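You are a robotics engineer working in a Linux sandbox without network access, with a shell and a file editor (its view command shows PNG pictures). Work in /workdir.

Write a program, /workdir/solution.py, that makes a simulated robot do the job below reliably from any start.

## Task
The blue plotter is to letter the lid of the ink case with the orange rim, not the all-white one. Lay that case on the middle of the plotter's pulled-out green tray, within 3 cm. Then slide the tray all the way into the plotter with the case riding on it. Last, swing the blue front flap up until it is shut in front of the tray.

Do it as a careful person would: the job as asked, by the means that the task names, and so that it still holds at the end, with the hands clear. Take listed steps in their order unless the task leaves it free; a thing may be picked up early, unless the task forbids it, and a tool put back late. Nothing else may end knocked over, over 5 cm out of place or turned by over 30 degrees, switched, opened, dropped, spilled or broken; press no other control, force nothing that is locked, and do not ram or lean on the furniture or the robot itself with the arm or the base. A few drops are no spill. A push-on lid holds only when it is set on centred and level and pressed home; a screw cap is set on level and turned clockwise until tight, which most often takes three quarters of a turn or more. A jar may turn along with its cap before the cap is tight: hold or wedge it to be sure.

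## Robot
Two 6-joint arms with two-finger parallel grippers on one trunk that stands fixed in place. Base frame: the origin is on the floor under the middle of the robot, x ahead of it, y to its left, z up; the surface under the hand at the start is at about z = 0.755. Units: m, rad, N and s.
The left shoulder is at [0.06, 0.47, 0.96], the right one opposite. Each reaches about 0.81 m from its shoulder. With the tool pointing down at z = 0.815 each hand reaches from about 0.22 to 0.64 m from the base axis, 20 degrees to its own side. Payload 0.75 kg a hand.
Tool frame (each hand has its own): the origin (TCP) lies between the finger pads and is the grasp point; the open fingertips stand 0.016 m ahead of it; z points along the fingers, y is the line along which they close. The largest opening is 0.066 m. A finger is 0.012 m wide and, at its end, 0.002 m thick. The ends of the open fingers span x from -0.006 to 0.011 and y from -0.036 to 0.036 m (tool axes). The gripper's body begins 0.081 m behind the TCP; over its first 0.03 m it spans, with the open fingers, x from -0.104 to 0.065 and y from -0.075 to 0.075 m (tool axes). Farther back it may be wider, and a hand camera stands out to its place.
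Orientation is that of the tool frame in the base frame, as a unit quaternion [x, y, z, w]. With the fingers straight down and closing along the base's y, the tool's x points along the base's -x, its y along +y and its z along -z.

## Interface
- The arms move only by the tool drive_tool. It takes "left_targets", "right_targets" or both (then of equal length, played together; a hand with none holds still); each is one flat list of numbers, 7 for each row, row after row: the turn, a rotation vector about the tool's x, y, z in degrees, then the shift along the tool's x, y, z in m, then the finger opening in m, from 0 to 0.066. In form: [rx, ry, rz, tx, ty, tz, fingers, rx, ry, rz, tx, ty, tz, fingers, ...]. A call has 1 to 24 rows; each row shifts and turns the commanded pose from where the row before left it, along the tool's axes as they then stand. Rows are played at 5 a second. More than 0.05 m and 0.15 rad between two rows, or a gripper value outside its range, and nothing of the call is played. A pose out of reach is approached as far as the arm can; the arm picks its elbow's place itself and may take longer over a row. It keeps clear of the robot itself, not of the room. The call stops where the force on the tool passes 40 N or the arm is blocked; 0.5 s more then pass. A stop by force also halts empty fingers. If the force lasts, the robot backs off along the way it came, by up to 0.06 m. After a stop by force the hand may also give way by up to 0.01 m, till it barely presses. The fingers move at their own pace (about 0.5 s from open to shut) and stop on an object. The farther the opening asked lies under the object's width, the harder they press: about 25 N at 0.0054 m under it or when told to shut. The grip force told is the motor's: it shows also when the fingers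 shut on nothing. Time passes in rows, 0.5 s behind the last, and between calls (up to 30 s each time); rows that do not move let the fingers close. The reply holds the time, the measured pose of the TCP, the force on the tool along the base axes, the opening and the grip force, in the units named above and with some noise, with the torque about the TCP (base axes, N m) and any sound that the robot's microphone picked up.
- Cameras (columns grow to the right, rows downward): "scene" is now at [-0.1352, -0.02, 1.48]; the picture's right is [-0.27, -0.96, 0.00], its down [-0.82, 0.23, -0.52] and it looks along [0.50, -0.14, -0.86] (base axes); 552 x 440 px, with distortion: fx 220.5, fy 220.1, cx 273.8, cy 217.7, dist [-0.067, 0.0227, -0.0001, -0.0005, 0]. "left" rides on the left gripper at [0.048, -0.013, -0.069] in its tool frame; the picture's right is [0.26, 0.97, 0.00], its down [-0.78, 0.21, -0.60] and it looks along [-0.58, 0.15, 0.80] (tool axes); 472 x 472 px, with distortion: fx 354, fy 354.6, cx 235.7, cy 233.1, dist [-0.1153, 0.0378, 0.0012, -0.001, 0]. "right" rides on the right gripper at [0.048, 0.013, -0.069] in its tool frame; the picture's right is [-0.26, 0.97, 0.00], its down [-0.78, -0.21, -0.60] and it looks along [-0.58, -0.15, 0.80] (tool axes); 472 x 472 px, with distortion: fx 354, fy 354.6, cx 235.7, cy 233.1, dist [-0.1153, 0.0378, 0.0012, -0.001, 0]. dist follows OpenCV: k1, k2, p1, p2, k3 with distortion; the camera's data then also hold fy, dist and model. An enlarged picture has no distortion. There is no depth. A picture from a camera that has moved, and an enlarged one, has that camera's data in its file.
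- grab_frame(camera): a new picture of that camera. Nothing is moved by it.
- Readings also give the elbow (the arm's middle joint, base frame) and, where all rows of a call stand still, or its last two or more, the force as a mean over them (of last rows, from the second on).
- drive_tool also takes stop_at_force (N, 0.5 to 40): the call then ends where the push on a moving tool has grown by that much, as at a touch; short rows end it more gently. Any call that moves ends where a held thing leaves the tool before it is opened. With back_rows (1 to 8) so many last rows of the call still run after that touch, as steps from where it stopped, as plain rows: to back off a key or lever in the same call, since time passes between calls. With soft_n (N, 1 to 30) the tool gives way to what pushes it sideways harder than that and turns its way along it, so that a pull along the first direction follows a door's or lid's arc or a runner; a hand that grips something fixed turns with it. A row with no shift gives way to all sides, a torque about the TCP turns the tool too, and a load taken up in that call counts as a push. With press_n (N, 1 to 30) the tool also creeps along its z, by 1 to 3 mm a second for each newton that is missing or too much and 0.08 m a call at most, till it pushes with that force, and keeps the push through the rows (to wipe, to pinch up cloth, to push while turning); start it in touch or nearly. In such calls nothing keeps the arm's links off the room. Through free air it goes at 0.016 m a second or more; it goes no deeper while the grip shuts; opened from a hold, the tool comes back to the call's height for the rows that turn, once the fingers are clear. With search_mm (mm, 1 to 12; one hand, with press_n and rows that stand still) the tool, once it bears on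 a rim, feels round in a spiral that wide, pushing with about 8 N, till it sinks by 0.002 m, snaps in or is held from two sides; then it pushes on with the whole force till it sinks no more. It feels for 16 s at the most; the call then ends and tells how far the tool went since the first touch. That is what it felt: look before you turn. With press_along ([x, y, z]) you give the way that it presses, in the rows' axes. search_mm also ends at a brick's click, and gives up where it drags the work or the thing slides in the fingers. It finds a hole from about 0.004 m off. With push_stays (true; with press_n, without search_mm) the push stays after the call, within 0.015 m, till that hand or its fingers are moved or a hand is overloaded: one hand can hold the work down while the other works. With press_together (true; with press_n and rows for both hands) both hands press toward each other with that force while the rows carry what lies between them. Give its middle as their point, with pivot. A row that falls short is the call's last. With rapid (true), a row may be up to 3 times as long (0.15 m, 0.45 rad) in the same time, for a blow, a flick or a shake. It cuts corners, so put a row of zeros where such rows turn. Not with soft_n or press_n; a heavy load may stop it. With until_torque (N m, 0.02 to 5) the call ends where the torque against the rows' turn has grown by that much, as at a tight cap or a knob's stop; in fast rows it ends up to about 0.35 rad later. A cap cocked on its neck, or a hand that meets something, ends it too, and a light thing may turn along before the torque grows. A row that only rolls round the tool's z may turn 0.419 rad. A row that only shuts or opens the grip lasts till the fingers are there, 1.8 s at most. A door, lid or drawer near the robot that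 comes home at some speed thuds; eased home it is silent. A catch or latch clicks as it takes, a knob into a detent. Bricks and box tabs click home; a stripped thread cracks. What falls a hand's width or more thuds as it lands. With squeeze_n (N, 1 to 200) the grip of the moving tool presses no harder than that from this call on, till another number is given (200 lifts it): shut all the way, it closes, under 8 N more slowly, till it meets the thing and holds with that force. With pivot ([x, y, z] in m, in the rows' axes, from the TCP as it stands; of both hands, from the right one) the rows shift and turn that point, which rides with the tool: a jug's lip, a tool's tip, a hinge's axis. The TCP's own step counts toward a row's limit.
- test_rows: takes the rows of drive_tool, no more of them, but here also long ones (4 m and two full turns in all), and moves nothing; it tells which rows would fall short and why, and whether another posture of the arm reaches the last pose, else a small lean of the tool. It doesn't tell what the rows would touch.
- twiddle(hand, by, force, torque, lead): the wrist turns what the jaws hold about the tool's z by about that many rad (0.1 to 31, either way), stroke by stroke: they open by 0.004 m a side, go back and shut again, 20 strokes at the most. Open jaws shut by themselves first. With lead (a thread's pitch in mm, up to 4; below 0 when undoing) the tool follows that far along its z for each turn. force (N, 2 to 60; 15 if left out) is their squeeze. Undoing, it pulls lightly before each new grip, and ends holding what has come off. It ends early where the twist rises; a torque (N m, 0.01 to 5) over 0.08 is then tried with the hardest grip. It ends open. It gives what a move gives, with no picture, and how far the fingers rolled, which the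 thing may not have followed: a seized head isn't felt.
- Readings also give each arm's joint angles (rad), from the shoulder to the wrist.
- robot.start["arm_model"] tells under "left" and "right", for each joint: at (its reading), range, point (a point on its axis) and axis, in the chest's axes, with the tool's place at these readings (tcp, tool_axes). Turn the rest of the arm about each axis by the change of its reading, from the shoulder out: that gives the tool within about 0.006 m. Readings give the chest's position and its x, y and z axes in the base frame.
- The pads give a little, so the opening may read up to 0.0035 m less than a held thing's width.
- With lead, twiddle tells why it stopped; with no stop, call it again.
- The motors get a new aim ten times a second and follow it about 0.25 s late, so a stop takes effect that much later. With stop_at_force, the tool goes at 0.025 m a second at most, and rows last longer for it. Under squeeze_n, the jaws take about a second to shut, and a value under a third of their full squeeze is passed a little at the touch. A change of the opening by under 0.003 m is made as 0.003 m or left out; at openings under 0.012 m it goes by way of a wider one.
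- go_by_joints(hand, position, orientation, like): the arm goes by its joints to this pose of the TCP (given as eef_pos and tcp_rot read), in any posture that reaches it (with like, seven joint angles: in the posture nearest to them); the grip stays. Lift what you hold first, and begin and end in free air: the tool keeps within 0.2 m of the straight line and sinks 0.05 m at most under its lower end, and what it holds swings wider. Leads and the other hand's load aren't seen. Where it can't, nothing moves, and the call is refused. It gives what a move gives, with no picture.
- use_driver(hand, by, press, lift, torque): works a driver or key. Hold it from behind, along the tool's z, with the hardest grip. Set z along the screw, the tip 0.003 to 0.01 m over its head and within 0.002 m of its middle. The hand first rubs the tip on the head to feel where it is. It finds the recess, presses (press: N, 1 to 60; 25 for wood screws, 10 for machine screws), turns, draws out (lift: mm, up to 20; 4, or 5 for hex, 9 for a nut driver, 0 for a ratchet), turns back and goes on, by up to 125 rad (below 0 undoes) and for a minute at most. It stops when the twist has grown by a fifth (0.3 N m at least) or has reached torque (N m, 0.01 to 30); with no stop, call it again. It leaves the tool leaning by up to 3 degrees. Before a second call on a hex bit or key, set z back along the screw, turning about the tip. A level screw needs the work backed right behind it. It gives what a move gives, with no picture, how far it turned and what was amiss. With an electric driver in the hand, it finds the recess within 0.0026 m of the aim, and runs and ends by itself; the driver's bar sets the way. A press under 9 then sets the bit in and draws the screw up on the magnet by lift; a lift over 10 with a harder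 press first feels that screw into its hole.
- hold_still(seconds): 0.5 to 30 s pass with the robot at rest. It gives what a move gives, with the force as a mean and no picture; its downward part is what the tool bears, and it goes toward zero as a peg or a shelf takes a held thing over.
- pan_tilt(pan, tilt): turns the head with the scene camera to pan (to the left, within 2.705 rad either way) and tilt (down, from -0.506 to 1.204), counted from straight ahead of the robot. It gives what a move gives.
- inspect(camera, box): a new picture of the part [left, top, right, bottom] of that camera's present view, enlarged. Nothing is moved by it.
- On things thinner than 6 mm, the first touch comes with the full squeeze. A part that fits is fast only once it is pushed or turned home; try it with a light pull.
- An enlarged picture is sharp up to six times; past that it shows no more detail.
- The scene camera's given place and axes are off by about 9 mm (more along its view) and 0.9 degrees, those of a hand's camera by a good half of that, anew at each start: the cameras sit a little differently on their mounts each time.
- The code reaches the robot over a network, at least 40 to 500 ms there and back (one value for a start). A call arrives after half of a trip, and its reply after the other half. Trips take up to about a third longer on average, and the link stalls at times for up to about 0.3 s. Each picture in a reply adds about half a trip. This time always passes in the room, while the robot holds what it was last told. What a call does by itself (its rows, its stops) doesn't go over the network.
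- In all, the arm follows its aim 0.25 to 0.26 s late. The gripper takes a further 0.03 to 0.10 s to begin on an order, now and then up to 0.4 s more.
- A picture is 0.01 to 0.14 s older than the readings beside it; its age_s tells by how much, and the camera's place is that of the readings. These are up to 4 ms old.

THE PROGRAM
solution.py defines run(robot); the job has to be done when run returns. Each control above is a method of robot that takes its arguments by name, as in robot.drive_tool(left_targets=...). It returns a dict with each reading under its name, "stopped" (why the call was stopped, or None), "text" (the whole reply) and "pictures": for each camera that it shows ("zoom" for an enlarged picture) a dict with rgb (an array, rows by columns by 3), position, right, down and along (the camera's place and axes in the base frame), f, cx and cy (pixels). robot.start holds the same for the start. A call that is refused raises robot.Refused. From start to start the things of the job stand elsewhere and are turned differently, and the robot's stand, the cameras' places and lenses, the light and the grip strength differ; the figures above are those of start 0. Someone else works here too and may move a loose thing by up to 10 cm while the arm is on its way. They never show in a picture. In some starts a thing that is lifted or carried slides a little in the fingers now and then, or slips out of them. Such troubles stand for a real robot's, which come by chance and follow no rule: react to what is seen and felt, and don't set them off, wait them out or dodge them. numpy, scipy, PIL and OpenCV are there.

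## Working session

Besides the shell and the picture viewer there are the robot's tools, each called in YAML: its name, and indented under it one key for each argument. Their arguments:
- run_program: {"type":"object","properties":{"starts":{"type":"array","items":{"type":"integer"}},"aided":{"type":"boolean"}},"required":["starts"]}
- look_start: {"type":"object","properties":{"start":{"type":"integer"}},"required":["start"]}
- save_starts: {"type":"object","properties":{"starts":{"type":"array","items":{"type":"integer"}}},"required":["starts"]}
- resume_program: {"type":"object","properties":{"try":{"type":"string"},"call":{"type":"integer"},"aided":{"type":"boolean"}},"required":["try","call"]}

Start 0 reads:
clock: 0.0
left_eef_pos: [0.3476, 0.065, 0.9611]
left_tcp_rot: [0.002, 1.0, 0.005, -0.005]
left_contact_force: [-0.1, -0.6, 0.2]
left_torque: [0.04, 0.01, 0.0]
left_opening: 0.0659
left_grip_force: 0.0
left_joint angles: [0.953, 0.52, 0.0, 1.148, 0.002, 1.485, 0.949]
left_elbow: [0.1769, 0.306, 1.1911]
right_eef_pos: [0.3983, -0.225, 0.9852]
right_tcp_rot: [-0.001, 1.0, -0.003, -0.004]
right_contact_force: [0.1, -0.4, 0.5]
right_torque: [0.03, -0.04, 0.01]
right_opening: 0.0659
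right_grip_force: 0.1
right_joint angles: [0.627, 0.225, 0.0, 1.527, 0.0, 1.401, 0.625]
right_elbow: [0.1611, -0.397, 1.239]
chest position: [-0.0, -0.0, 0.96]
chest axes: [[1.0, -0.0004, 0.0], [0.0004, 1.0, 0.0], [0.0, 0.0, 1.0]]
head pan, tilt: [-0.274, 1.028]
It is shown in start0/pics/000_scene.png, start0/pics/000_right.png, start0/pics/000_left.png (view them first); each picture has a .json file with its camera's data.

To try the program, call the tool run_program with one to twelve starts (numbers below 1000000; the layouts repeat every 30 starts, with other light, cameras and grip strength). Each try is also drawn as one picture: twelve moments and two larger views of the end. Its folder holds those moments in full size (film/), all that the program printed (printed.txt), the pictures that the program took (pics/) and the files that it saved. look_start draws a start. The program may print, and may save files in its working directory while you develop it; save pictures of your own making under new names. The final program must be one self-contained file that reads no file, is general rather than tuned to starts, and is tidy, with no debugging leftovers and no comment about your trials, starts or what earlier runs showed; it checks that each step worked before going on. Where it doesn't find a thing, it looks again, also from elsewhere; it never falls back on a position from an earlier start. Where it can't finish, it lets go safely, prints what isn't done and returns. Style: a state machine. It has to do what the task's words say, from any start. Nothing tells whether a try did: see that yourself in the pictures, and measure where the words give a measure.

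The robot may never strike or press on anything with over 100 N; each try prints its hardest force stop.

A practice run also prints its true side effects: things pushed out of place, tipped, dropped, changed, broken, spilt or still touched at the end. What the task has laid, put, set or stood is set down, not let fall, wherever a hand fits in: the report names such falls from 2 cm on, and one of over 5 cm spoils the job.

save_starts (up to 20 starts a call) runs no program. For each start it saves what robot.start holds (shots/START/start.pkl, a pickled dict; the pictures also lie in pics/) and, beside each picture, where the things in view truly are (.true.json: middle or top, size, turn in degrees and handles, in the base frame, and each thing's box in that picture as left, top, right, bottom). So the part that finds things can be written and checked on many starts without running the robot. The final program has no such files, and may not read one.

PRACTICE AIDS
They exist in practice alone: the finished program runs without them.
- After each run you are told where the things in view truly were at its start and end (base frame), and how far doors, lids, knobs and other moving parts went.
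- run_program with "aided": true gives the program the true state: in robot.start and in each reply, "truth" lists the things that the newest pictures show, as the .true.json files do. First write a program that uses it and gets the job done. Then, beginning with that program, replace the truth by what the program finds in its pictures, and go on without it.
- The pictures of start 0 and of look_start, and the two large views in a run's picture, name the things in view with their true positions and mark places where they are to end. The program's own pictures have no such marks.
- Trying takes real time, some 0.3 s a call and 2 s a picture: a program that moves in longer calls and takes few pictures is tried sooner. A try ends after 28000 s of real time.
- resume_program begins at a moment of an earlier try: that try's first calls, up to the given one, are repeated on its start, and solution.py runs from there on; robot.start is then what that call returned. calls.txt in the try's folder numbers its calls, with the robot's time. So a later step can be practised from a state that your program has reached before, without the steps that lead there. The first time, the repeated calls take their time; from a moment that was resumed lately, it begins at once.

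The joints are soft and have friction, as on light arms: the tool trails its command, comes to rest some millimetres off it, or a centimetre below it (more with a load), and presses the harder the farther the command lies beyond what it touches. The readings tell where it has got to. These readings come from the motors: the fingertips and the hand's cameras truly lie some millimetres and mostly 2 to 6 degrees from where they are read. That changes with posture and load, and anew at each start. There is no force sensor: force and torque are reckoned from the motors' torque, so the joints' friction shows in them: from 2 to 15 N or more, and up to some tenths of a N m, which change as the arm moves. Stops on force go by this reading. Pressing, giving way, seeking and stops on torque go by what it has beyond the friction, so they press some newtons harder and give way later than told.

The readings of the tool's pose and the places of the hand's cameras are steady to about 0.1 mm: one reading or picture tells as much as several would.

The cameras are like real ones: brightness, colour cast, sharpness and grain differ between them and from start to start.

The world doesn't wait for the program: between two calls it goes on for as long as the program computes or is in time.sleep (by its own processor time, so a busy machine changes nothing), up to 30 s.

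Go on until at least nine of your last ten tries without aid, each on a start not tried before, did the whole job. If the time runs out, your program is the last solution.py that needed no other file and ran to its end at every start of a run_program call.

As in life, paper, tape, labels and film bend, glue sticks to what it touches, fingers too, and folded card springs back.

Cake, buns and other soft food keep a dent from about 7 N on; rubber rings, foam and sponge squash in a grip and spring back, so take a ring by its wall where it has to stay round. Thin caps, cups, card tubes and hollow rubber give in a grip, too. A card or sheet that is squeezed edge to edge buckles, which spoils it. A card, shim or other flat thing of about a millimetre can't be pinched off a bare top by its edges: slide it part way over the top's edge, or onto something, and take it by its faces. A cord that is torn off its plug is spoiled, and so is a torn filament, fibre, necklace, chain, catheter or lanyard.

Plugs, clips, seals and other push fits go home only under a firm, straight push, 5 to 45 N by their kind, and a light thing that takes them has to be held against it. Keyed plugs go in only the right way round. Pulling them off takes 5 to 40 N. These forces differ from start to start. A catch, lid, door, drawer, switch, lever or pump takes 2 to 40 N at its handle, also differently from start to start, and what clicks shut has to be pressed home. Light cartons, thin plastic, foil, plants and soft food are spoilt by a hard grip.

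```bash
cd /workdir && ls -laR . | head -50 && cat start0/pics/*.json; nproc; free -g; python3 -c "import cv2, scipy, numpy; print(cv2.__version__, scipy.__version__, numpy.__version__)"; pip list 2>/dev/null
```

```text
.:
total 16
drwxr-xr-x  4 agent agent 4096 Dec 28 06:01 .
drwxr-xr-x 22 root  root  4096 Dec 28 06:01 ..
drwxr-xr-x  2 agent agent 4096 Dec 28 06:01 pics
drwxr-xr-x  3 agent agent 4096 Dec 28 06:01 start0

./pics:
total 8
drwxr-xr-x 2 agent agent 4096 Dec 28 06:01 .
drwxr-xr-x 4 agent agent 4096 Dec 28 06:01 ..

./start0:
total 12
drwxr-xr-x 3 agent agent 4096 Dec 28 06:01 .
drwxr-xr-x 4 agent agent 4096 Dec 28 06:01 ..
drwxr-xr-x 2 agent agent 4096 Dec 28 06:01 pics

./start0/pics:
total 1056
drwxr-xr-x 2 agent agent   4096 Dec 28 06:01 .
drwxr-xr-x 3 agent agent   4096 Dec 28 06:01 ..
-rw-r--r-- 1 agent agent    274 Jan  1  1970 000_left.json
-rw-r--r-- 1 agent agent 283818 Jan  1  1970 000_left.png
-rw-r--r-- 1 agent agent    276 Jan  1  1970 000_right.json
-rw-r--r-- 1 agent agent 333851 Jan  1  1970 000_right.png
-rw-r--r-- 1 agent agent    274 Jan  1  1970 000_scene.json
-rw-r--r-- 1 agent agent 434676 Jan  1  1970 000_scene.png
{"position": [0.3008, 0.0501, 1.0308], "right": [-0.2529, 0.9675, 0.0107], "down": [0.7814, 0.1977, 0.5919], "along": [0.5705, 0.158, -0.806], "f": 354.0, "cx": 235.7, "cy": 233.1, "fy": 354.6, "dist": [-0.1153, 0.0378, 0.0012, -0.001, 0], "model": "radial", "age_s": 0.027}{"position": [0.3511, -0.2125, 1.0555], "right": [0.2545, 0.967, -0.0104], "down": [0.781, -0.1992, 0.5919], "along": [0.5703, -0.1587, -0.806], "f": 354.0, "cx": 235.7, "cy": 233.1, "fy": 354.6, "dist": [-0.1153, 0.0378, 0.0012, -0.001, 0], "model": "radial", "age_s": 0.031}{"position": [-0.1352, -0.02, 1.48], "right": [-0.2703, -0.9628, 0.0], "down": [-0.824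, 0.2313, -0.5172], "along": [0.498, -0.1398, -0.8558], "f": 220.5, "cx": 273.8, "cy": 217.7, "fy": 220.1, "dist": [-0.067, 0.0227, -0.0001, -0.0005, 0], "model": "radial", "age_s": 0.027}2
               total        used        free      shared  buff/cache   available
Mem:               3           0           3           0           0           3
Swap:              0           0           0
4.12.0 1.16.1 2.3.5
```

View /workdir/start0/pics/000_scene.png

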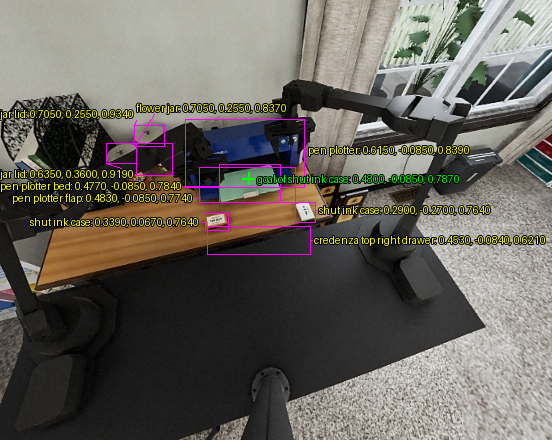

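View /workdir/start0/pics/000_right.png

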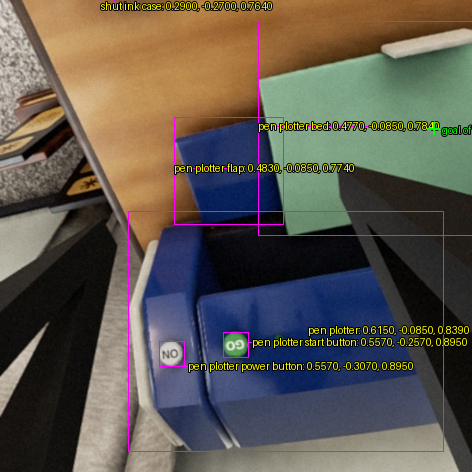

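View /workdir/start0/pics/000_left.png

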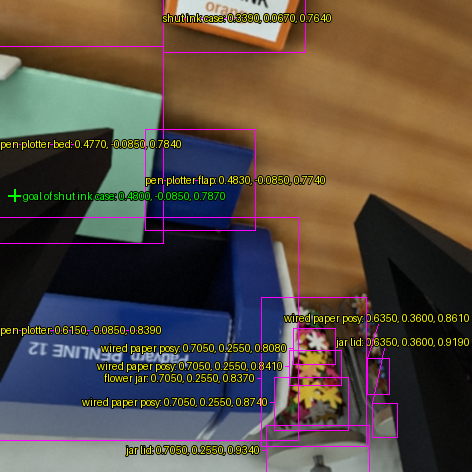

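save_starts:
  starts: [0,1,2,3,4,5,6,7,8,9,10,11,12,13,14,15,16,17,18,19]

```text
shots/0: start.pkl, pics/000_scene.true.json, pics/000_right.true.json, pics/000_left.true.json
shots/1: start.pkl, pics/000_scene.true.json, pics/000_right.true.json, pics/000_left.true.json
shots/2: start.pkl, pics/000_scene.true.json, pics/000_right.true.json, pics/000_left.true.json
shots/3: start.pkl, pics/000_scene.true.json, pics/000_right.true.json, pics/000_left.true.json
shots/4: start.pkl, pics/000_scene.true.json, pics/000_right.true.json, pics/000_left.true.json
shots/5: start.pkl, pics/000_scene.true.json, pics/000_right.true.json, pics/000_left.true.json
shots/6: start.pkl, pics/000_scene.true.json, pics/000_right.true.json, pics/000_left.true.json
shots/7: start.pkl, pics/000_scene.true.json, pics/000_right.true.json, pics/000_left.true.json
shots/8: start.pkl, pics/000_scene.true.json, pics/000_right.true.json, pics/000_left.true.json
shots/9: start.pkl, pics/000_scene.true.json, pics/000_right.true.json, pics/000_left.true.json
shots/10: start.pkl, pics/000_scene.true.json, pics/000_right.true.json, pics/000_left.true.json
shots/11: start.pkl, pics/000_scene.true.json, pics/000_right.true.json, pics/000_left.true.json
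shots/12: start.pkl, pics/000_scene.true.json, pics/000_right.true.json, pics/000_left.true.json
shots/13: start.pkl, pics/000_scene.true.json, pics/000_right.true.json, pics/000_left.true.json
shots/14: start.pkl, pics/000_scene.true.json, pics/000_right.true.json, pics/000_left.true.json
shots/15: start.pkl, pics/000_scene.true.json, pics/000_right.true.json, pics/000_left.true.json
shots/16: start.pkl, pics/000_scene.true.json, pics/000_right.true.json, pics/000_left.true.json
shots/17: start.pkl, pics/000_scene.true.json, pics/000_right.true.json, pics/000_left.true.json
shots/18: start.pkl, pics/000_scene.true.json, pics/000_right.true.json, pics/000_left.true.json
shots/19: start.pkl, pics/000_scene.true.json, pics/000_right.true.json, pics/000_left.true.json
```

look_start:
  start: 1

```text
clock: 0.0
left_eef_pos: [0.3173, 0.158, 1.0643]
left_tcp_rot: [0.0, 1.0, 0.004, -0.004]
left_contact_force: [-1.5, 0.5, -0.8]
left_torque: [0.03, 0.02, -0.02]
left_opening: 0.066
left_grip_force: 0.0
left_joint angles: [0.881, 0.162, 0.0, 1.349, 0.002, 1.642, 0.88]
left_elbow: [0.1279, 0.387, 1.246]
right_eef_pos: [0.2754, -0.0915, 1.0545]
right_tcp_rot: [0.0, 1.0, -0.005, -0.003]
right_contact_force: [-0.3, 0.2, 0.6]
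right_torque: [0.02, 0.04, 0.03]
right_opening: 0.066
right_grip_force: 0.1
right_joint angles: [1.052, 0.276, 0.0, 1.223, 0.0, 1.656, 1.052]
right_elbow: [0.1291, -0.3489, 1.2331]
chest position: [-0.0001, -0.0, 0.96]
chest axes: [[1.0, 0.0, 0.0], [0.0, 1.0, 0.0], [0.0, 0.0, 1.0]]
head pan, tilt: [0.26, 1.073]
pictures: runs/002_start1/pics/000_scene.png, runs/002_start1/pics/000_right.png, runs/002_start1/pics/000_left.png
```

save_starts:
  starts: [20,21,22,23,24,25,26,27,28,29]

```text
shots/20: start.pkl, pics/000_scene.true.json, pics/000_right.true.json, pics/000_left.true.json
shots/21: start.pkl, pics/000_scene.true.json, pics/000_right.true.json, pics/000_left.true.json
shots/22: start.pkl, pics/000_scene.true.json, pics/000_right.true.json, pics/000_left.true.json
shots/23: start.pkl, pics/000_scene.true.json, pics/000_right.true.json, pics/000_left.true.json
shots/24: start.pkl, pics/000_scene.true.json, pics/000_right.true.json, pics/000_left.true.json
shots/25: start.pkl, pics/000_scene.true.json, pics/000_right.true.json, pics/000_left.true.json
shots/26: start.pkl, pics/000_scene.true.json, pics/000_right.true.json, pics/000_left.true.json
shots/27: start.pkl, pics/000_scene.true.json, pics/000_right.true.json, pics/000_left.true.json
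shots/28: start.pkl, pics/000_scene.true.json, pics/000_right.true.json, pics/000_left.true.json
shots/29: start.pkl, pics/000_scene.true.json, pics/000_right.true.json, pics/000_left.true.json
```

```bash
cd /workdir && ls shots/0 shots/0/pics && cat shots/0/pics/000_scene.true.json && echo && cat shots/0/pics/000_right.true.json && python3 -c "
import pickle
d=pickle.load(open('shots/0/start.pkl','rb'))
for k,v in d.items():
    if k=='pictures':
        for c,p in v.items(): print(c,{a:(b if a!='rgb' else b.shape) for a,b in p.items()})
    else: print(k,repr(v))
"
```

```text
shots/0:
pics
start.pkl

shots/0/pics:
000_left.json
000_left.png
000_left.true.json
000_right.json
000_right.png
000_right.true.json
000_scene.json
000_scene.png
000_scene.true.json
{"time_s": 0.0, "things": [{"name": "shut ink case", "centre": [0.339, 0.067, 0.764], "size": [0.078, 0.052, 0.019], "yaw": 90.0, "tilt": 0, "foot_top_z": [0.755, 0.774], "box": [205, 213, 228, 230]}, {"name": "pen plotter mat", "top": [0.48, -0.085, 0.787], "size": [0.22, 0.138], "yaw": -90.0}, {"name": "pen plotter bed", "centre": [0.477, -0.085, 0.784], "handles": [[0.405, -0.085, 0.8]], "moves": "slides", "axis": [-1.0, 0.0, 0.0], "now": 0.135, "shut_open": [0.0, 0.135], "box": [219, 164, 280, 202]}, {"name": "pen plotter flap", "centre": [0.483, -0.085, 0.774], "handles": [[0.448, -0.085, 0.762]], "moves": "turns", "axis": [0.0, -1.0, 0.0], "pivot": [0.528, -0.085, 0.771], "now": 90.0, "shut_open": [0.0, 90.0], "box": [199, 167, 295, 202]}, {"name": "pen plotter start button", "centre": [0.557, -0.257, 0.895], "handles": [[0.555, -0.257, 0.897]], "moves": "slides", "axis": [0.75, 0.0, -0.66], "now": -0.0, "shut_open": [0.0, 0.003]}, {"name": "pen plotter power button", "centre": [0.557, -0.307, 0.895], "handles":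 [[0.555, -0.307, 0.897]], "moves": "slides", "axis": [0.75, 0.0, -0.66], "now": -0.0, "shut_open": [0.0, 0.003]}, {"name": "shut ink case", "centre": [0.29, -0.27, 0.764], "size": [0.078, 0.052, 0.019], "yaw": 180.0, "tilt": 0, "foot_top_z": [0.755, 0.774], "box": [295, 202, 315, 222]}, {"name": "pen plotter", "centre": [0.615, -0.085, 0.839], "size": [0.516, 0.17, 0.168], "yaw": -90.0, "tilt": 0, "foot_top_z": [0.755, 0.923], "box": [185, 119, 304, 187]}, {"name": "credenza top right drawer", "centre": [0.453, -0.084, 0.621], "handles": [[0.256, -0.084, 0.643]], "moves": "slides", "axis": [-1.0, 0.0, 0.0], "now": 0.0, "shut_open": [0.0, 0.315], "box": [207, 226, 310, 254]}, {"name": "jar lid", "centre": [0.705, 0.255, 0.934], "size": [0.114, 0.111, 0.04], "yaw": 180.0, "tilt": 0, "foot_top_z": [0.914, 0.954], "handles": [[0.705, 0.255, 0.95]], "box": [134, 125, 164, 146]}, {"name": "wired paper posy", "centre": [0.705, 0.255, 0.874], "size": [0.094, 0.094, 0.033], "yaw": -60.0, "tilt": 0, "foot_top_z": [0.858, 0.891]}, {"name": "jar lid", "centre": [0.635, 0.36, 0.919], "size": [0.114, 0.111, 0.04], "yaw": 180.0, "tilt": 0, "foot_top_z": [0.899, 0.939], "handles": [[0.635, 0.36, 0.935]], "box": [106, 143, 136, 163]}, {"name": "wired paper posy", "centre": [0.705, 0.255, 0.841], "size": [0.094, 0.094, 0.033], "yaw": -100.0, "tilt": 0, "foot_top_z": [0.825, 0.858]}, {"name": "wired paper posy", "centre": [0.635, 0.36, 0.861], "size": [0.094, 0.094, 0.029], "yaw": -60.0, "tilt": 0, "foot_top_z": [0.847, 0.876]}, {"name": "flower jar", "centre": [0.705, 0.255, 0.837], "size": [0.12, 0.117, 0.165], "yaw": 180.0, "tilt": 0, "foot_top_z": [0.755, 0.92], "box": [136, 143, 172, 175]}, {"name": "wired paper posy", "centre": [0.705, 0.255, 0.808], "size": [0.094, 0.094, 0.033], "yaw":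 -140.0, "tilt": 0, "foot_top_z": [0.792, 0.825]}]}
{"time_s": 0.0, "things": [{"name": "shut ink case", "centre": [0.339, 0.067, 0.764], "size": [0.078, 0.052, 0.019], "yaw": 90.0, "tilt": 0, "foot_top_z": [0.755, 0.774]}, {"name": "pen plotter mat", "top": [0.48, -0.085, 0.787], "size": [0.22, 0.138], "yaw": -90.0}, {"name": "pen plotter bed", "centre": [0.477, -0.085, 0.784], "handles": [[0.405, -0.085, 0.8]], "moves": "slides", "axis": [-1.0, 0.0, 0.0], "now": 0.135, "shut_open": [0.0, 0.135], "box": [258, 21, 483, 235]}, {"name": "pen plotter flap", "centre": [0.483, -0.085, 0.774], "handles": [[0.448, -0.085, 0.762]], "moves": "turns", "axis": [0.0, -1.0, 0.0], "pivot": [0.528, -0.085, 0.771], "now": 90.0, "shut_open": [0.0, 90.0], "box": [174, 117, 283, 224]}, {"name": "pen plotter start button", "centre": [0.557, -0.257, 0.895], "handles": [[0.555, -0.257, 0.897]], "moves": "slides", "axis": [0.75, 0.0, -0.66], "now": -0.0, "shut_open": [0.0, 0.003], "box": [223, 332, 248, 357]}, {"name": "pen plotter power button", "centre": [0.557, -0.307, 0.895], "handles": [[0.555, -0.307, 0.897]], "moves": "slides", "axis": [0.75, 0.0, -0.66], "now": -0.0, "shut_open": [0.0, 0.003], "box": [159, 341, 184, 366]}, {"name": "shut ink case", "centre": [0.29, -0.27, 0.764], "size": [0.078, 0.052, 0.019], "yaw": 180.0, "tilt": 0, "foot_top_z": [0.755, 0.774], "box": [101, -12, 128, -6]}, {"name": "pen plotter", "centre": [0.615, -0.085, 0.839], "size": [0.516, 0.17, 0.168], "yaw": -90.0, "tilt": 0, "foot_top_z": [0.755, 0.923], "box": [128, 211, 443, 451]}, {"name": "credenza top right drawer", "centre": [0.453, -0.084, 0.621], "handles": [[0.256, -0.084, 0.643]], "moves": "slides", "axis": [-1.0, 0.0, 0.0], "now": 0.0, "shut_open": [0.0, 0.315]}, {"name": "jar lid", "centre": [0.705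, 0.255, 0.934], "size": [0.114, 0.111, 0.04], "yaw": 180.0, "tilt": 0, "foot_top_z": [0.914, 0.954], "handles": [[0.705, 0.255, 0.95]]}, {"name": "wired paper posy", "centre": [0.705, 0.255, 0.874], "size": [0.094, 0.094, 0.033], "yaw": -60.0, "tilt": 0, "foot_top_z": [0.858, 0.891]}, {"name": "jar lid", "centre": [0.635, 0.36, 0.919], "size": [0.114, 0.111, 0.04], "yaw": 180.0, "tilt": 0, "foot_top_z": [0.899, 0.939], "handles": [[0.635, 0.36, 0.935]]}, {"name": "wired paper posy", "centre": [0.705, 0.255, 0.841], "size": [0.094, 0.094, 0.033], "yaw": -100.0, "tilt": 0, "foot_top_z": [0.825, 0.858]}, {"name": "wired paper posy", "centre": [0.635, 0.36, 0.861], "size": [0.094, 0.094, 0.029], "yaw": -60.0, "tilt": 0, "foot_top_z": [0.847, 0.876]}, {"name": "flower jar", "centre": [0.705, 0.255, 0.837], "size": [0.12, 0.117, 0.165], "yaw": 180.0, "tilt": 0, "foot_top_z": [0.755, 0.92]}, {"name": "wired paper posy", "centre": [0.705, 0.255, 0.808], "size": [0.094, 0.094, 0.033], "yaw": -140.0, "tilt": 0, "foot_top_z": [0.792, 0.825]}]}stopped None
text 'clock: 0.0\nleft_eef_pos: [0.3476, 0.065, 0.9611]\nleft_tcp_rot: [0.002, 1.0, 0.005, -0.005]\nleft_contact_force: [-0.1, -0.6, 0.2]\nleft_torque: [0.04, 0.01, 0.0]\nleft_opening: 0.0659\nleft_grip_force: 0.0\nleft_joint angles: [0.953, 0.52, 0.0, 1.148, 0.002, 1.485, 0.949]\nleft_elbow: [0.1769, 0.306, 1.1911]\nright_eef_pos: [0.3983, -0.225, 0.9852]\nright_tcp_rot: [-0.001, 1.0, -0.003, -0.004]\nright_contact_force: [0.1, -0.4, 0.5]\nright_torque: [0.03, -0.04, 0.01]\nright_opening: 0.0659\nright_grip_force: 0.1\nright_joint angles: [0.627, 0.225, 0.0, 1.527, 0.0, 1.401, 0.625]\nright_elbow: [0.1611, -0.397, 1.239]\nchest position: [-0.0, -0.0, 0.96]\nchest axes: [[1.0, -0.0004, 0.0], [0.0004, 1.0, 0.0], [0.0, 0.0, 1.0]]\nhead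 pan, tilt: [-0.274, 1.028]'
clock 0.0
left_eef_pos [0.3476, 0.065, 0.9611]
left_tcp_rot [0.002, 1.0, 0.005, -0.005]
left_contact_force [-0.1, -0.6, 0.2]
left_torque [0.04, 0.01, 0.0]
left_opening 0.0659
left_grip_force 0.0
left_joint angles [0.953, 0.52, 0.0, 1.148, 0.002, 1.485, 0.949]
left_elbow [0.1769, 0.306, 1.1911]
right_eef_pos [0.3983, -0.225, 0.9852]
right_tcp_rot [-0.001, 1.0, -0.003, -0.004]
right_contact_force [0.1, -0.4, 0.5]
right_torque [0.03, -0.04, 0.01]
right_opening 0.0659
right_grip_force 0.1
right_joint angles [0.627, 0.225, 0.0, 1.527, 0.0, 1.401, 0.625]
right_elbow [0.1611, -0.397, 1.239]
chest position [-0.0, -0.0, 0.96]
chest axes [[1.0, -0.0004, 0.0], [0.0004, 1.0, 0.0], [0.0, 0.0, 1.0]]
head pan, tilt [-0.274, 1.028]
scene {'position': array([-0.1352, -0.02  ,  1.48  ]), 'right': array([-0.2703, -0.9628,  0.    ]), 'down': array([-0.824 ,  0.2313, -0.5172]), 'along': array([ 0.498 , -0.1398, -0.8558]), 'f': 220.5, 'cx': 273.8, 'cy': 217.7, 'fy': 220.1, 'dist': array([-0.067 ,  0.0227, -0.0001, -0.0005,  0.    ]), 'model': 'radial', 'age_s': 0.027, 'rgb': (440, 552, 3)}
right {'position': array([ 0.3511, -0.2125,  1.0555]), 'right': array([ 0.2545,  0.967 , -0.0104]), 'down': array([ 0.781 , -0.1992,  0.5919]), 'along': array([ 0.5703, -0.1587, -0.806 ]), 'f': 354.0, 'cx': 235.7, 'cy': 233.1, 'fy': 354.6, 'dist': array([-0.1153,  0.0378,  0.0012, -0.001 ,  0.    ]), 'model': 'radial', 'age_s': 0.031, 'rgb': (472, 472, 3)}
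left {'position': array([0.3008, 0.0501, 1.0308]), 'right': array([-0.2529,  0.9675,  0.0107]), 'down': array([0.7814, 0.1977, 0.5919]), 'along': array([ 0.5705,  0.158 , -0.806 ]), 'f': 354.0, 'cx': 235.7, 'cy': 233.1, 'fy': 354.6, 'dist': array([-0.1153,  0.0378,  0.0012, -0.001 ,  0.    ]), 'model': 'radial', 'age_s': 0.027, 'rgb': (472, 472, 3)}
arm_model {'left': {'at': [0.9526, 0.52063, 0.0, 1.14912, 0.00175, 1.48545, 0.94911], 'range': [[-3.05433, 3.05433], [-1.81514, 1.22173], [0.0, 0.0], [0.03491, 3.10669], [-3.05433, 3.05433], [-1.8326, 2.19911], [-3.05433, 3.05433]], 'point': [[0.06, 0.47, -0.048], [0.06, 0.47, 0.0], [0.06, 0.47, 0.0], [0.1764, 0.3063, 0.2306], [0.2918, 0.1441, 0.2108], [0.3494, 0.063, 0.201], [0.3485, 0.064, 0.0962]], 'axis': [[0.0, 0.0, -1.0], [0.815, 0.5795, 0.0], [0.0, 0.0, 0.0], [0.815, 0.5795, 0.0], [-0.5767, 0.811, 0.0989], [0.8149, 0.5797, -0.0017], [0.0094, -0.0102, 0.9999]], 'slides': [False, False, False, False, False, False, False], 'tcp': [0.3476, 0.065, 0.0012], 'tool_axes': [[-1.0, 0.0025, 0.0086], [0.0026, 0.9999, 0.0102], [-0.0086, 0.0102, -0.9999]]}, 'right': {'at': [0.62692, 0.22532, 0.0, 1.52699, -0.00052, 1.40115, 0.62396], 'range': [[-3.05433, 3.05433], [-1.81514, 1.22173], [0.0, 0.0], [0.03491, 3.10669], [-3.05433, 3.05433], [-1.8326, 2.19911], [-3.05433, 3.05433]], 'point': [[0.06, -0.47, -0.0481], [0.06, -0.47, 0.0], [0.06, -0.47, 0.0], [0.1613, -0.3966, 0.2791], [0.3206, -0.2812, 0.243], [0.4002, -0.2235, 0.225], [0.3992, -0.2243, 0.1202]], 'axis': [[0.0, 0.0, 1.0], [-0.5867, 0.8098, 0.0], [0.0, 0.0, 0.0], [-0.5867, 0.8098, 0.0], [0.7965, 0.5771, -0.1805], [-0.5868, 0.8097, -0.0004], [-0.0093, -0.0073, -0.9999]], 'slides': [False, False, False, False, False, False, False], 'tcp': [0.3984, -0.225, 0.0252], 'tool_axes':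 [[-1.0, -0.0022, 0.0085], [-0.0023, 1.0, -0.0072], [-0.0085, -0.0073, -0.9999]]}}
```

```bash
cd /workdir && cat > summ.py <<'E'
import json,pickle,numpy as np
for s in range(30):
    d=pickle.load(open(f'shots/{s}/start.pkl','rb'))
    T={}
    L=[]
    for c in ('scene','left','right'):
        for t in json.load(open(f'shots/{s}/pics/000_{c}.true.json'))['things']:
            k=(t['name'],str(t.get('centre',t.get('top'))))
            if k not in T: T[k]=t
    print('=====',s,'L',d['left_eef_pos'],'R',d['right_eef_pos'],d['head pan, tilt'],d['pictures']['scene']['position'],d['chest position'], d['pictures']['scene']['f'],d['pictures']['left']['f'], d['pictures']['scene']['rgb'].shape,d['pictures']['left']['rgb'].shape)
    o=[]
    for k,t in T.items():
        if 'plotter' in k[0] and 'button' not in k[0] or 'ink' in k[0]:
            print('  ',{a:b for a,b in t.items() if a not in('box','tilt','moves')})
        elif 'button' not in k[0]: o.append((k[0],t.get('centre')))
    print('   others',o)
E
python3 summ.py > summ.txt; head -60 summ.txt; wc summ.txt
```

```text
===== 0 L [0.3476, 0.065, 0.9611] R [0.3983, -0.225, 0.9852] [-0.274, 1.028] [-0.1352 -0.02    1.48  ] [-0.0, -0.0, 0.96] 220.5 354.0 (440, 552, 3) (472, 472, 3)
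   {'name': 'shut ink case', 'centre': [0.339, 0.067, 0.764], 'size': [0.078, 0.052, 0.019], 'yaw': 90.0, 'foot_top_z': [0.755, 0.774]}
   {'name': 'pen plotter mat', 'top': [0.48, -0.085, 0.787], 'size': [0.22, 0.138], 'yaw': -90.0}
   {'name': 'pen plotter bed', 'centre': [0.477, -0.085, 0.784], 'handles': [[0.405, -0.085, 0.8]], 'axis': [-1.0, 0.0, 0.0], 'now': 0.135, 'shut_open': [0.0, 0.135]}
   {'name': 'pen plotter flap', 'centre': [0.483, -0.085, 0.774], 'handles': [[0.448, -0.085, 0.762]], 'axis': [0.0, -1.0, 0.0], 'pivot': [0.528, -0.085, 0.771], 'now': 90.0, 'shut_open': [0.0, 90.0]}
   {'name': 'shut ink case', 'centre': [0.29, -0.27, 0.764], 'size': [0.078, 0.052, 0.019], 'yaw': 180.0, 'foot_top_z': [0.755, 0.774]}
   {'name': 'pen plotter', 'centre': [0.615, -0.085, 0.839], 'size': [0.516, 0.17, 0.168], 'yaw': -90.0, 'foot_top_z': [0.755, 0.923]}
   others [('credenza top right drawer', [0.453, -0.084, 0.621]), ('jar lid', [0.705, 0.255, 0.934]), ('wired paper posy', [0.705, 0.255, 0.874]), ('jar lid', [0.635, 0.36, 0.919]), ('wired paper posy', [0.705, 0.255, 0.841]), ('wired paper posy', [0.635, 0.36, 0.861]), ('flower jar', [0.705, 0.255, 0.837]), ('wired paper posy', [0.705, 0.255, 0.808])]
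===== 1 L [0.3173, 0.158, 1.0643] R [0.2754, -0.0915, 1.0545] [0.26, 1.073] [-0.1384  0.0183  1.4767] [-0.0001, -0.0, 0.96] 256.1 354.0 (440, 552, 3) (472, 472, 3)
   {'name': 'shut ink case', 'centre': [0.292, 0.263, 0.764], 'size': [0.078, 0.052, 0.019], 'yaw': 178.0, 'foot_top_z': [0.755, 0.774]}
   {'name': 'pen plotter mat', 'top': [0.48, -0.035, 0.787], 'size': [0.22, 0.138], 'yaw': -90.0}
   {'name': 'pen plotter bed', 'centre': [0.477, -0.035, 0.784], 'handles': [[0.405, -0.035, 0.8]], 'axis': [-1.0, 0.0, 0.0], 'now': 0.135, 'shut_open': [0.0, 0.135]}
   {'name': 'pen plotter flap', 'centre': [0.483, -0.035, 0.774], 'handles': [[0.448, -0.035, 0.762]], 'axis': [0.0, -1.0, 0.0], 'pivot': [0.528, -0.035, 0.771], 'now': 90.0, 'shut_open': [0.0, 90.0]}
   {'name': 'shut ink case', 'centre': [0.36, -0.184, 0.764], 'size': [0.078, 0.052, 0.019], 'yaw': -180.0, 'foot_top_z': [0.755, 0.774]}
   {'name': 'pen plotter', 'centre': [0.615, -0.035, 0.839], 'size': [0.516, 0.17, 0.168], 'yaw': -90.0, 'foot_top_z': [0.755, 0.923]}
   others [('jar lid', [0.635, 0.41, 0.919]), ('jar lid', [0.705, 0.305, 0.934])]
===== 2 L [0.2921, 0.3836, 1.0309] R [0.2887, 0.0193, 0.9942] [1.229, 0.66] [-0.1746  0.0909  1.5117] [0.0001, -0.0001, 0.9599] 229.2 354.0 (440, 552, 3) (472, 472, 3)
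   {'name': 'shut ink case', 'centre': [0.042, 0.891, 0.764], 'size': [0.078, 0.052, 0.019], 'yaw': -135.0, 'foot_top_z': [0.755, 0.774]}
   {'name': 'pen plotter mat', 'top': [0.258, 0.845, 0.787], 'size': [0.22, 0.138], 'yaw': -45.0}
   {'name': 'pen plotter bed', 'centre': [0.256, 0.843, 0.784], 'handles': [[0.205, 0.792, 0.8]], 'axis': [-0.71, -0.71, 0.0], 'now': 0.135, 'shut_open': [0.0, 0.135]}
   {'name': 'pen plotter flap', 'centre': [0.26, 0.847, 0.774], 'handles': [[0.235, 0.822, 0.762]], 'axis': [0.71, -0.71, 0.0], 'pivot': [0.292, 0.879, 0.771], 'now': 90.0, 'shut_open': [0.0, 90.0]}
   {'name': 'shut ink case', 'centre': [0.325, 0.608, 0.764], 'size': [0.078, 0.052, 0.019], 'yaw': -135.0, 'foot_top_z': [0.755, 0.774]}
   others []
===== 3 L [0.2889, -0.0231, 0.9971] R [0.3003, -0.3868, 1.0641] [-0.541, 0.846] [-0.1325 -0.0446  1.4946] [-0.0, 0.0001, 0.9601] 242.5 354.0 (440, 552, 3) (472, 472, 3)
   {'name': 'shut ink case', 'centre': [0.302, -0.399, 0.764], 'size': [0.078, 0.052, 0.019], 'yaw': 88.0, 'foot_top_z': [0.755, 0.774]}
   {'name': 'pen plotter mat', 'top': [0.48, -0.585, 0.787], 'size': [0.22, 0.138], 'yaw': -90.0}
   {'name': 'pen plotter bed', 'centre': [0.477, -0.585, 0.784], 'handles': [[0.405, -0.585, 0.8]], 'axis': [-1.0, 0.0, 0.0], 'now': 0.135, 'shut_open': [0.0, 0.135]}
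   {'name': 'pen plotter flap', 'centre': [0.483, -0.585, 0.774], 'handles': [[0.448, -0.585, 0.762]], 'axis': [0.0, -1.0, 0.0], 'pivot': [0.528, -0.585, 0.771], 'now': 90.0, 'shut_open': [0.0, 90.0]}
   others [('craft book', [0.64, 0.042, 0.9]), ('jar lid', [0.635, -0.14, 0.919]), ('craft book', [0.64, 0.067, 0.896]), ('craft book', [0.64, -0.054, 0.858]), ('craft book', [0.64, -0.029, 0.854]), ('craft book', [0.64, 0.092, 0.892]), ('mesh magazine file', [0.65, -0.028, 0.92]), ('wired paper posy', [0.635, -0.14, 0.861]), ('mesh magazine file', [0.65, 0.068, 0.92]), ('wired paper posy', [0.635, -0.14, 0.832]), ('flower jar', [0.635, -0.14, 0.83]), ('wired paper posy', [0.635, -0.14, 0.803])]
===== 4 L [0.4646, 0.3549, 0.9914] R [0.2868, -0.0455, 1.0406] [0.061, 1.073] [-0.1361  0.0043  1.4766] [0.0, 0.0003, 0.96] 224.5 354.0 (440, 552, 3) (472, 472, 3)
   {'name': 'shut ink case', 'centre': [0.342, 0.289, 0.764], 'size': [0.078, 0.052, 0.019], 'yaw': -1.0, 'foot_top_z': [0.755, 0.774]}
   {'name': 'pen plotter mat', 'top': [0.53, 0.065, 0.787], 'size': [0.22, 0.138], 'yaw': -90.0}
   {'name': 'pen plotter bed', 'centre': [0.527, 0.065, 0.784], 'handles': [[0.455, 0.065, 0.8]], 'axis': [-1.0, 0.0, 0.0], 'now': 0.135, 'shut_open': [0.0, 0.135]}
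   {'name': 'pen plotter flap', 'centre': [0.533, 0.065, 0.774], 'handles': [[0.498, 0.065, 0.762]], 'axis': [0.0, -1.0, 0.0], 'pivot': [0.578, 0.065, 0.771], 'now': 90.0, 'shut_open': [0.0, 90.0]}
   {'name': 'shut ink case', 'centre': [0.332, -0.12, 0.764], 'size': [0.078, 0.052, 0.019], 'yaw': 180.0, 'foot_top_z': [0.755, 0.774]}
   others [('jar lid', [0.685, 0.51, 0.919]), ('wired paper posy', [0.685, 0.51, 0.861]), ('jar lid', [0.755, 0.405, 0.934]), ('wired paper posy', [0.685, 0.51, 0.832]), ('wired paper posy', [0.755, 0.405, 0.874]), ('flower jar', [0.685, 0.51, 0.83]), ('wired paper posy', [0.685, 0.51, 0.803]), ('wired paper posy', [0.755, 0.405, 0.841]), ('flower jar', [0.755, 0.405, 0.837]), ('wired paper posy', [0.685, 0.51, 0.774]), ('wired paper posy', [0.755, 0.405, 0.808])]
===== 5 L [0.3558, 0.68, 1.0085] R [0.3431, -0.2402, 1.0815] [0.052, 1.014] [-0.1316  0.004   1.4809] [0.0, -0.0001, 0.96] 250.2 354.0 (440, 552, 3) (472, 472, 3)
   {'name': 'shut ink case', 'centre': [0.582, 0.168, 0.764], 'size': [0.078, 0.052, 0.019], 'yaw': 135.0, 'foot_top_z': [0.755, 0.774]}
   {'name': 'pen plotter mat', 'top': [0.562, -0.117, 0.787], 'size': [0.22, 0.138], 'yaw': -135.0}
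   {'name': 'pen plotter bed', 'centre': [0.56, -0.115, 0.784], 'handles': [[0.509, -0.064, 0.8]], 'axis': [-0.71, 0.71, 0.0], 'now': 0.135, 'shut_open': [0.0, 0.135]}
   {'name': 'pen plotter flap', 'centre': [0.564, -0.119, 0.774], 'handles': [[0.54, -0.094, 0.762]], 'axis': [-0.71, -0.71, 0.0], 'pivot': [0.596, -0.151, 0.771], 'now': 90.0, 'shut_open': [0.0, 90.0]}
   {'name': 'shut ink case', 'centre': [0.299, -0.115, 0.764], 'size': [0.078, 0.052, 0.019], 'yaw': 135.0, 'foot_top_z': [0.755, 0.774]}
   {'name': 'pen plotter', 'centre': [0.658, -0.212, 0.839], 'size': [0.516, 0.17, 0.168], 'yaw': -135.0, 'foot_top_z': [0.755, 0.923]}
   others []
===== 6 L [0.3553, 0.6801, 0.9996] R [0.3181, -0.1544, 1.0712] [-0.023, 0.993] [-0.13   -0.0017  1.4826] [-0.0002, -0.0, 0.9598] 278.5 354.0 (440, 552, 3) (472, 472, 3)
   {'name': 'shut ink case', 'centre': [0.602, 0.163, 0.764], 'size': [0.078, 0.052, 0.019], 'yaw': 133.0, 'foot_top_z': [0.755, 0.774]}
   {'name': 'pen plotter mat', 'top': [0.562, -0.117, 0.787], 'size': [0.22, 0.138], 'yaw': -135.0}
   {'name': 'pen plotter bed', 'centre': [0.56, -0.115, 0.784], 'handles': [[0.509, -0.064, 0.8]], 'axis': [-0.71, 0.71, 0.0], 'now': 0.135, 'shut_open': [0.0, 0.135]}
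   {'name': 'pen plotter flap', 'centre': [0.564, -0.119, 0.774], 'handles': [[0.54, -0.094, 0.762]], 'axis': [-0.71, -0.71, 0.0], 'pivot': [0.596, -0.151, 0.771], 'now': 90.0, 'shut_open': [0.0, 90.0]}
   {'name': 'shut ink case', 'centre': [0.321, -0.137, 0.764], 'size': [0.078, 0.052, 0.019], 'yaw': 135.0, 'foot_top_z': [0.755, 0.774]}
   {'name': 'pen plotter', 'centre': [0.658, -0.212, 0.839], 'size': [0.516, 0.17, 0.168], 'yaw': -135.0, 'foot_top_z': [0.755, 0.923]}
   others []
===== 7 L [0.3939, 0.2115, 0.9897] R [0.2767, -0.0864, 1.0815] [0.312, 0.874] [-0.126   0.0262  1.4921] [-0.0, -0.0, 0.96] 269.6 354.0 (440, 552, 3) (472, 472, 3)
   {'name': 'shut ink case', 'centre': [0.404, 0.264, 0.764], 'size': [0.078, 0.052, 0.019], 'yaw': -90.0, 'foot_top_z': [0.755, 0.774]}
   {'name': 'pen plotter mat', 'top': [0.53, 0.065, 0.787], 'size': [0.22, 0.138], 'yaw': -90.0}
   {'name': 'pen plotter bed', 'centre': [0.527, 0.065, 0.784], 'handles': [[0.455, 0.065, 0.8]], 'axis': [-1.0, 0.0, 0.0], 'now': 0.135, 'shut_open': [0.0, 0.135]}
   {'name': 'pen plotter flap', 'centre': [0.533, 0.065, 0.774], 'handles': [[0.498, 0.065, 0.762]], 'axis': [0.0, -1.0, 0.0], 'pivot': [0.578, 0.065, 0.771], 'now': 90.0, 'shut_open': [0.0, 90.0]}
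   {'name': 'shut ink case', 'centre': [0.317, -0.12, 0.764], 'size': [0.078, 0.052, 0.019], 'yaw': 180.0, 'foot_top_z': [0.755, 0.774]}
   {'name': 'pen plotter', 'centre': [0.665, 0.065, 0.839], 'size': [0.516, 0.17, 0.168], 'yaw': -90.0, 'foot_top_z': [0.755, 0.923]}
   others [('credenza top right drawer', [0.503, 0.066, 0.621]), ('jar lid', [0.755, 0.405, 0.934]), ('jar lid', [0.685, 0.51, 0.919]), ('wired paper posy', [0.755, 0.405, 0.874]), ('wired paper posy', [0.755, 0.405, 0.841]), ('wired paper posy', [0.685, 0.51, 0.861]), ('flower jar', [0.755, 0.405, 0.837]), ('wired paper posy', [0.685, 0.51, 0.832])]
  228  4413 33862 summ.txt
```

```bash
cd /workdir && mkdir -p v && python3 -c "
import pickle,numpy as np,cv2
for g in range(5):
    ims=[]
    for s in range(g*6,g*6+6):
        d=pickle.load(open(f'shots/{s}/start.pkl','rb'))
        im=cv2.resize(d['pictures']['scene']['rgb'],(552,440))[:,:,::-1].copy()
        cv2.putText(im,str(s),(5,25),0,0.9,(0,255,255),2)
        ims.append(im)
    cv2.imwrite(f'v/scene{g}.png',np.vstack([np.hstack(ims[:3]),np.hstack(ims[3:])]))
"
```

```text
(no output)
```

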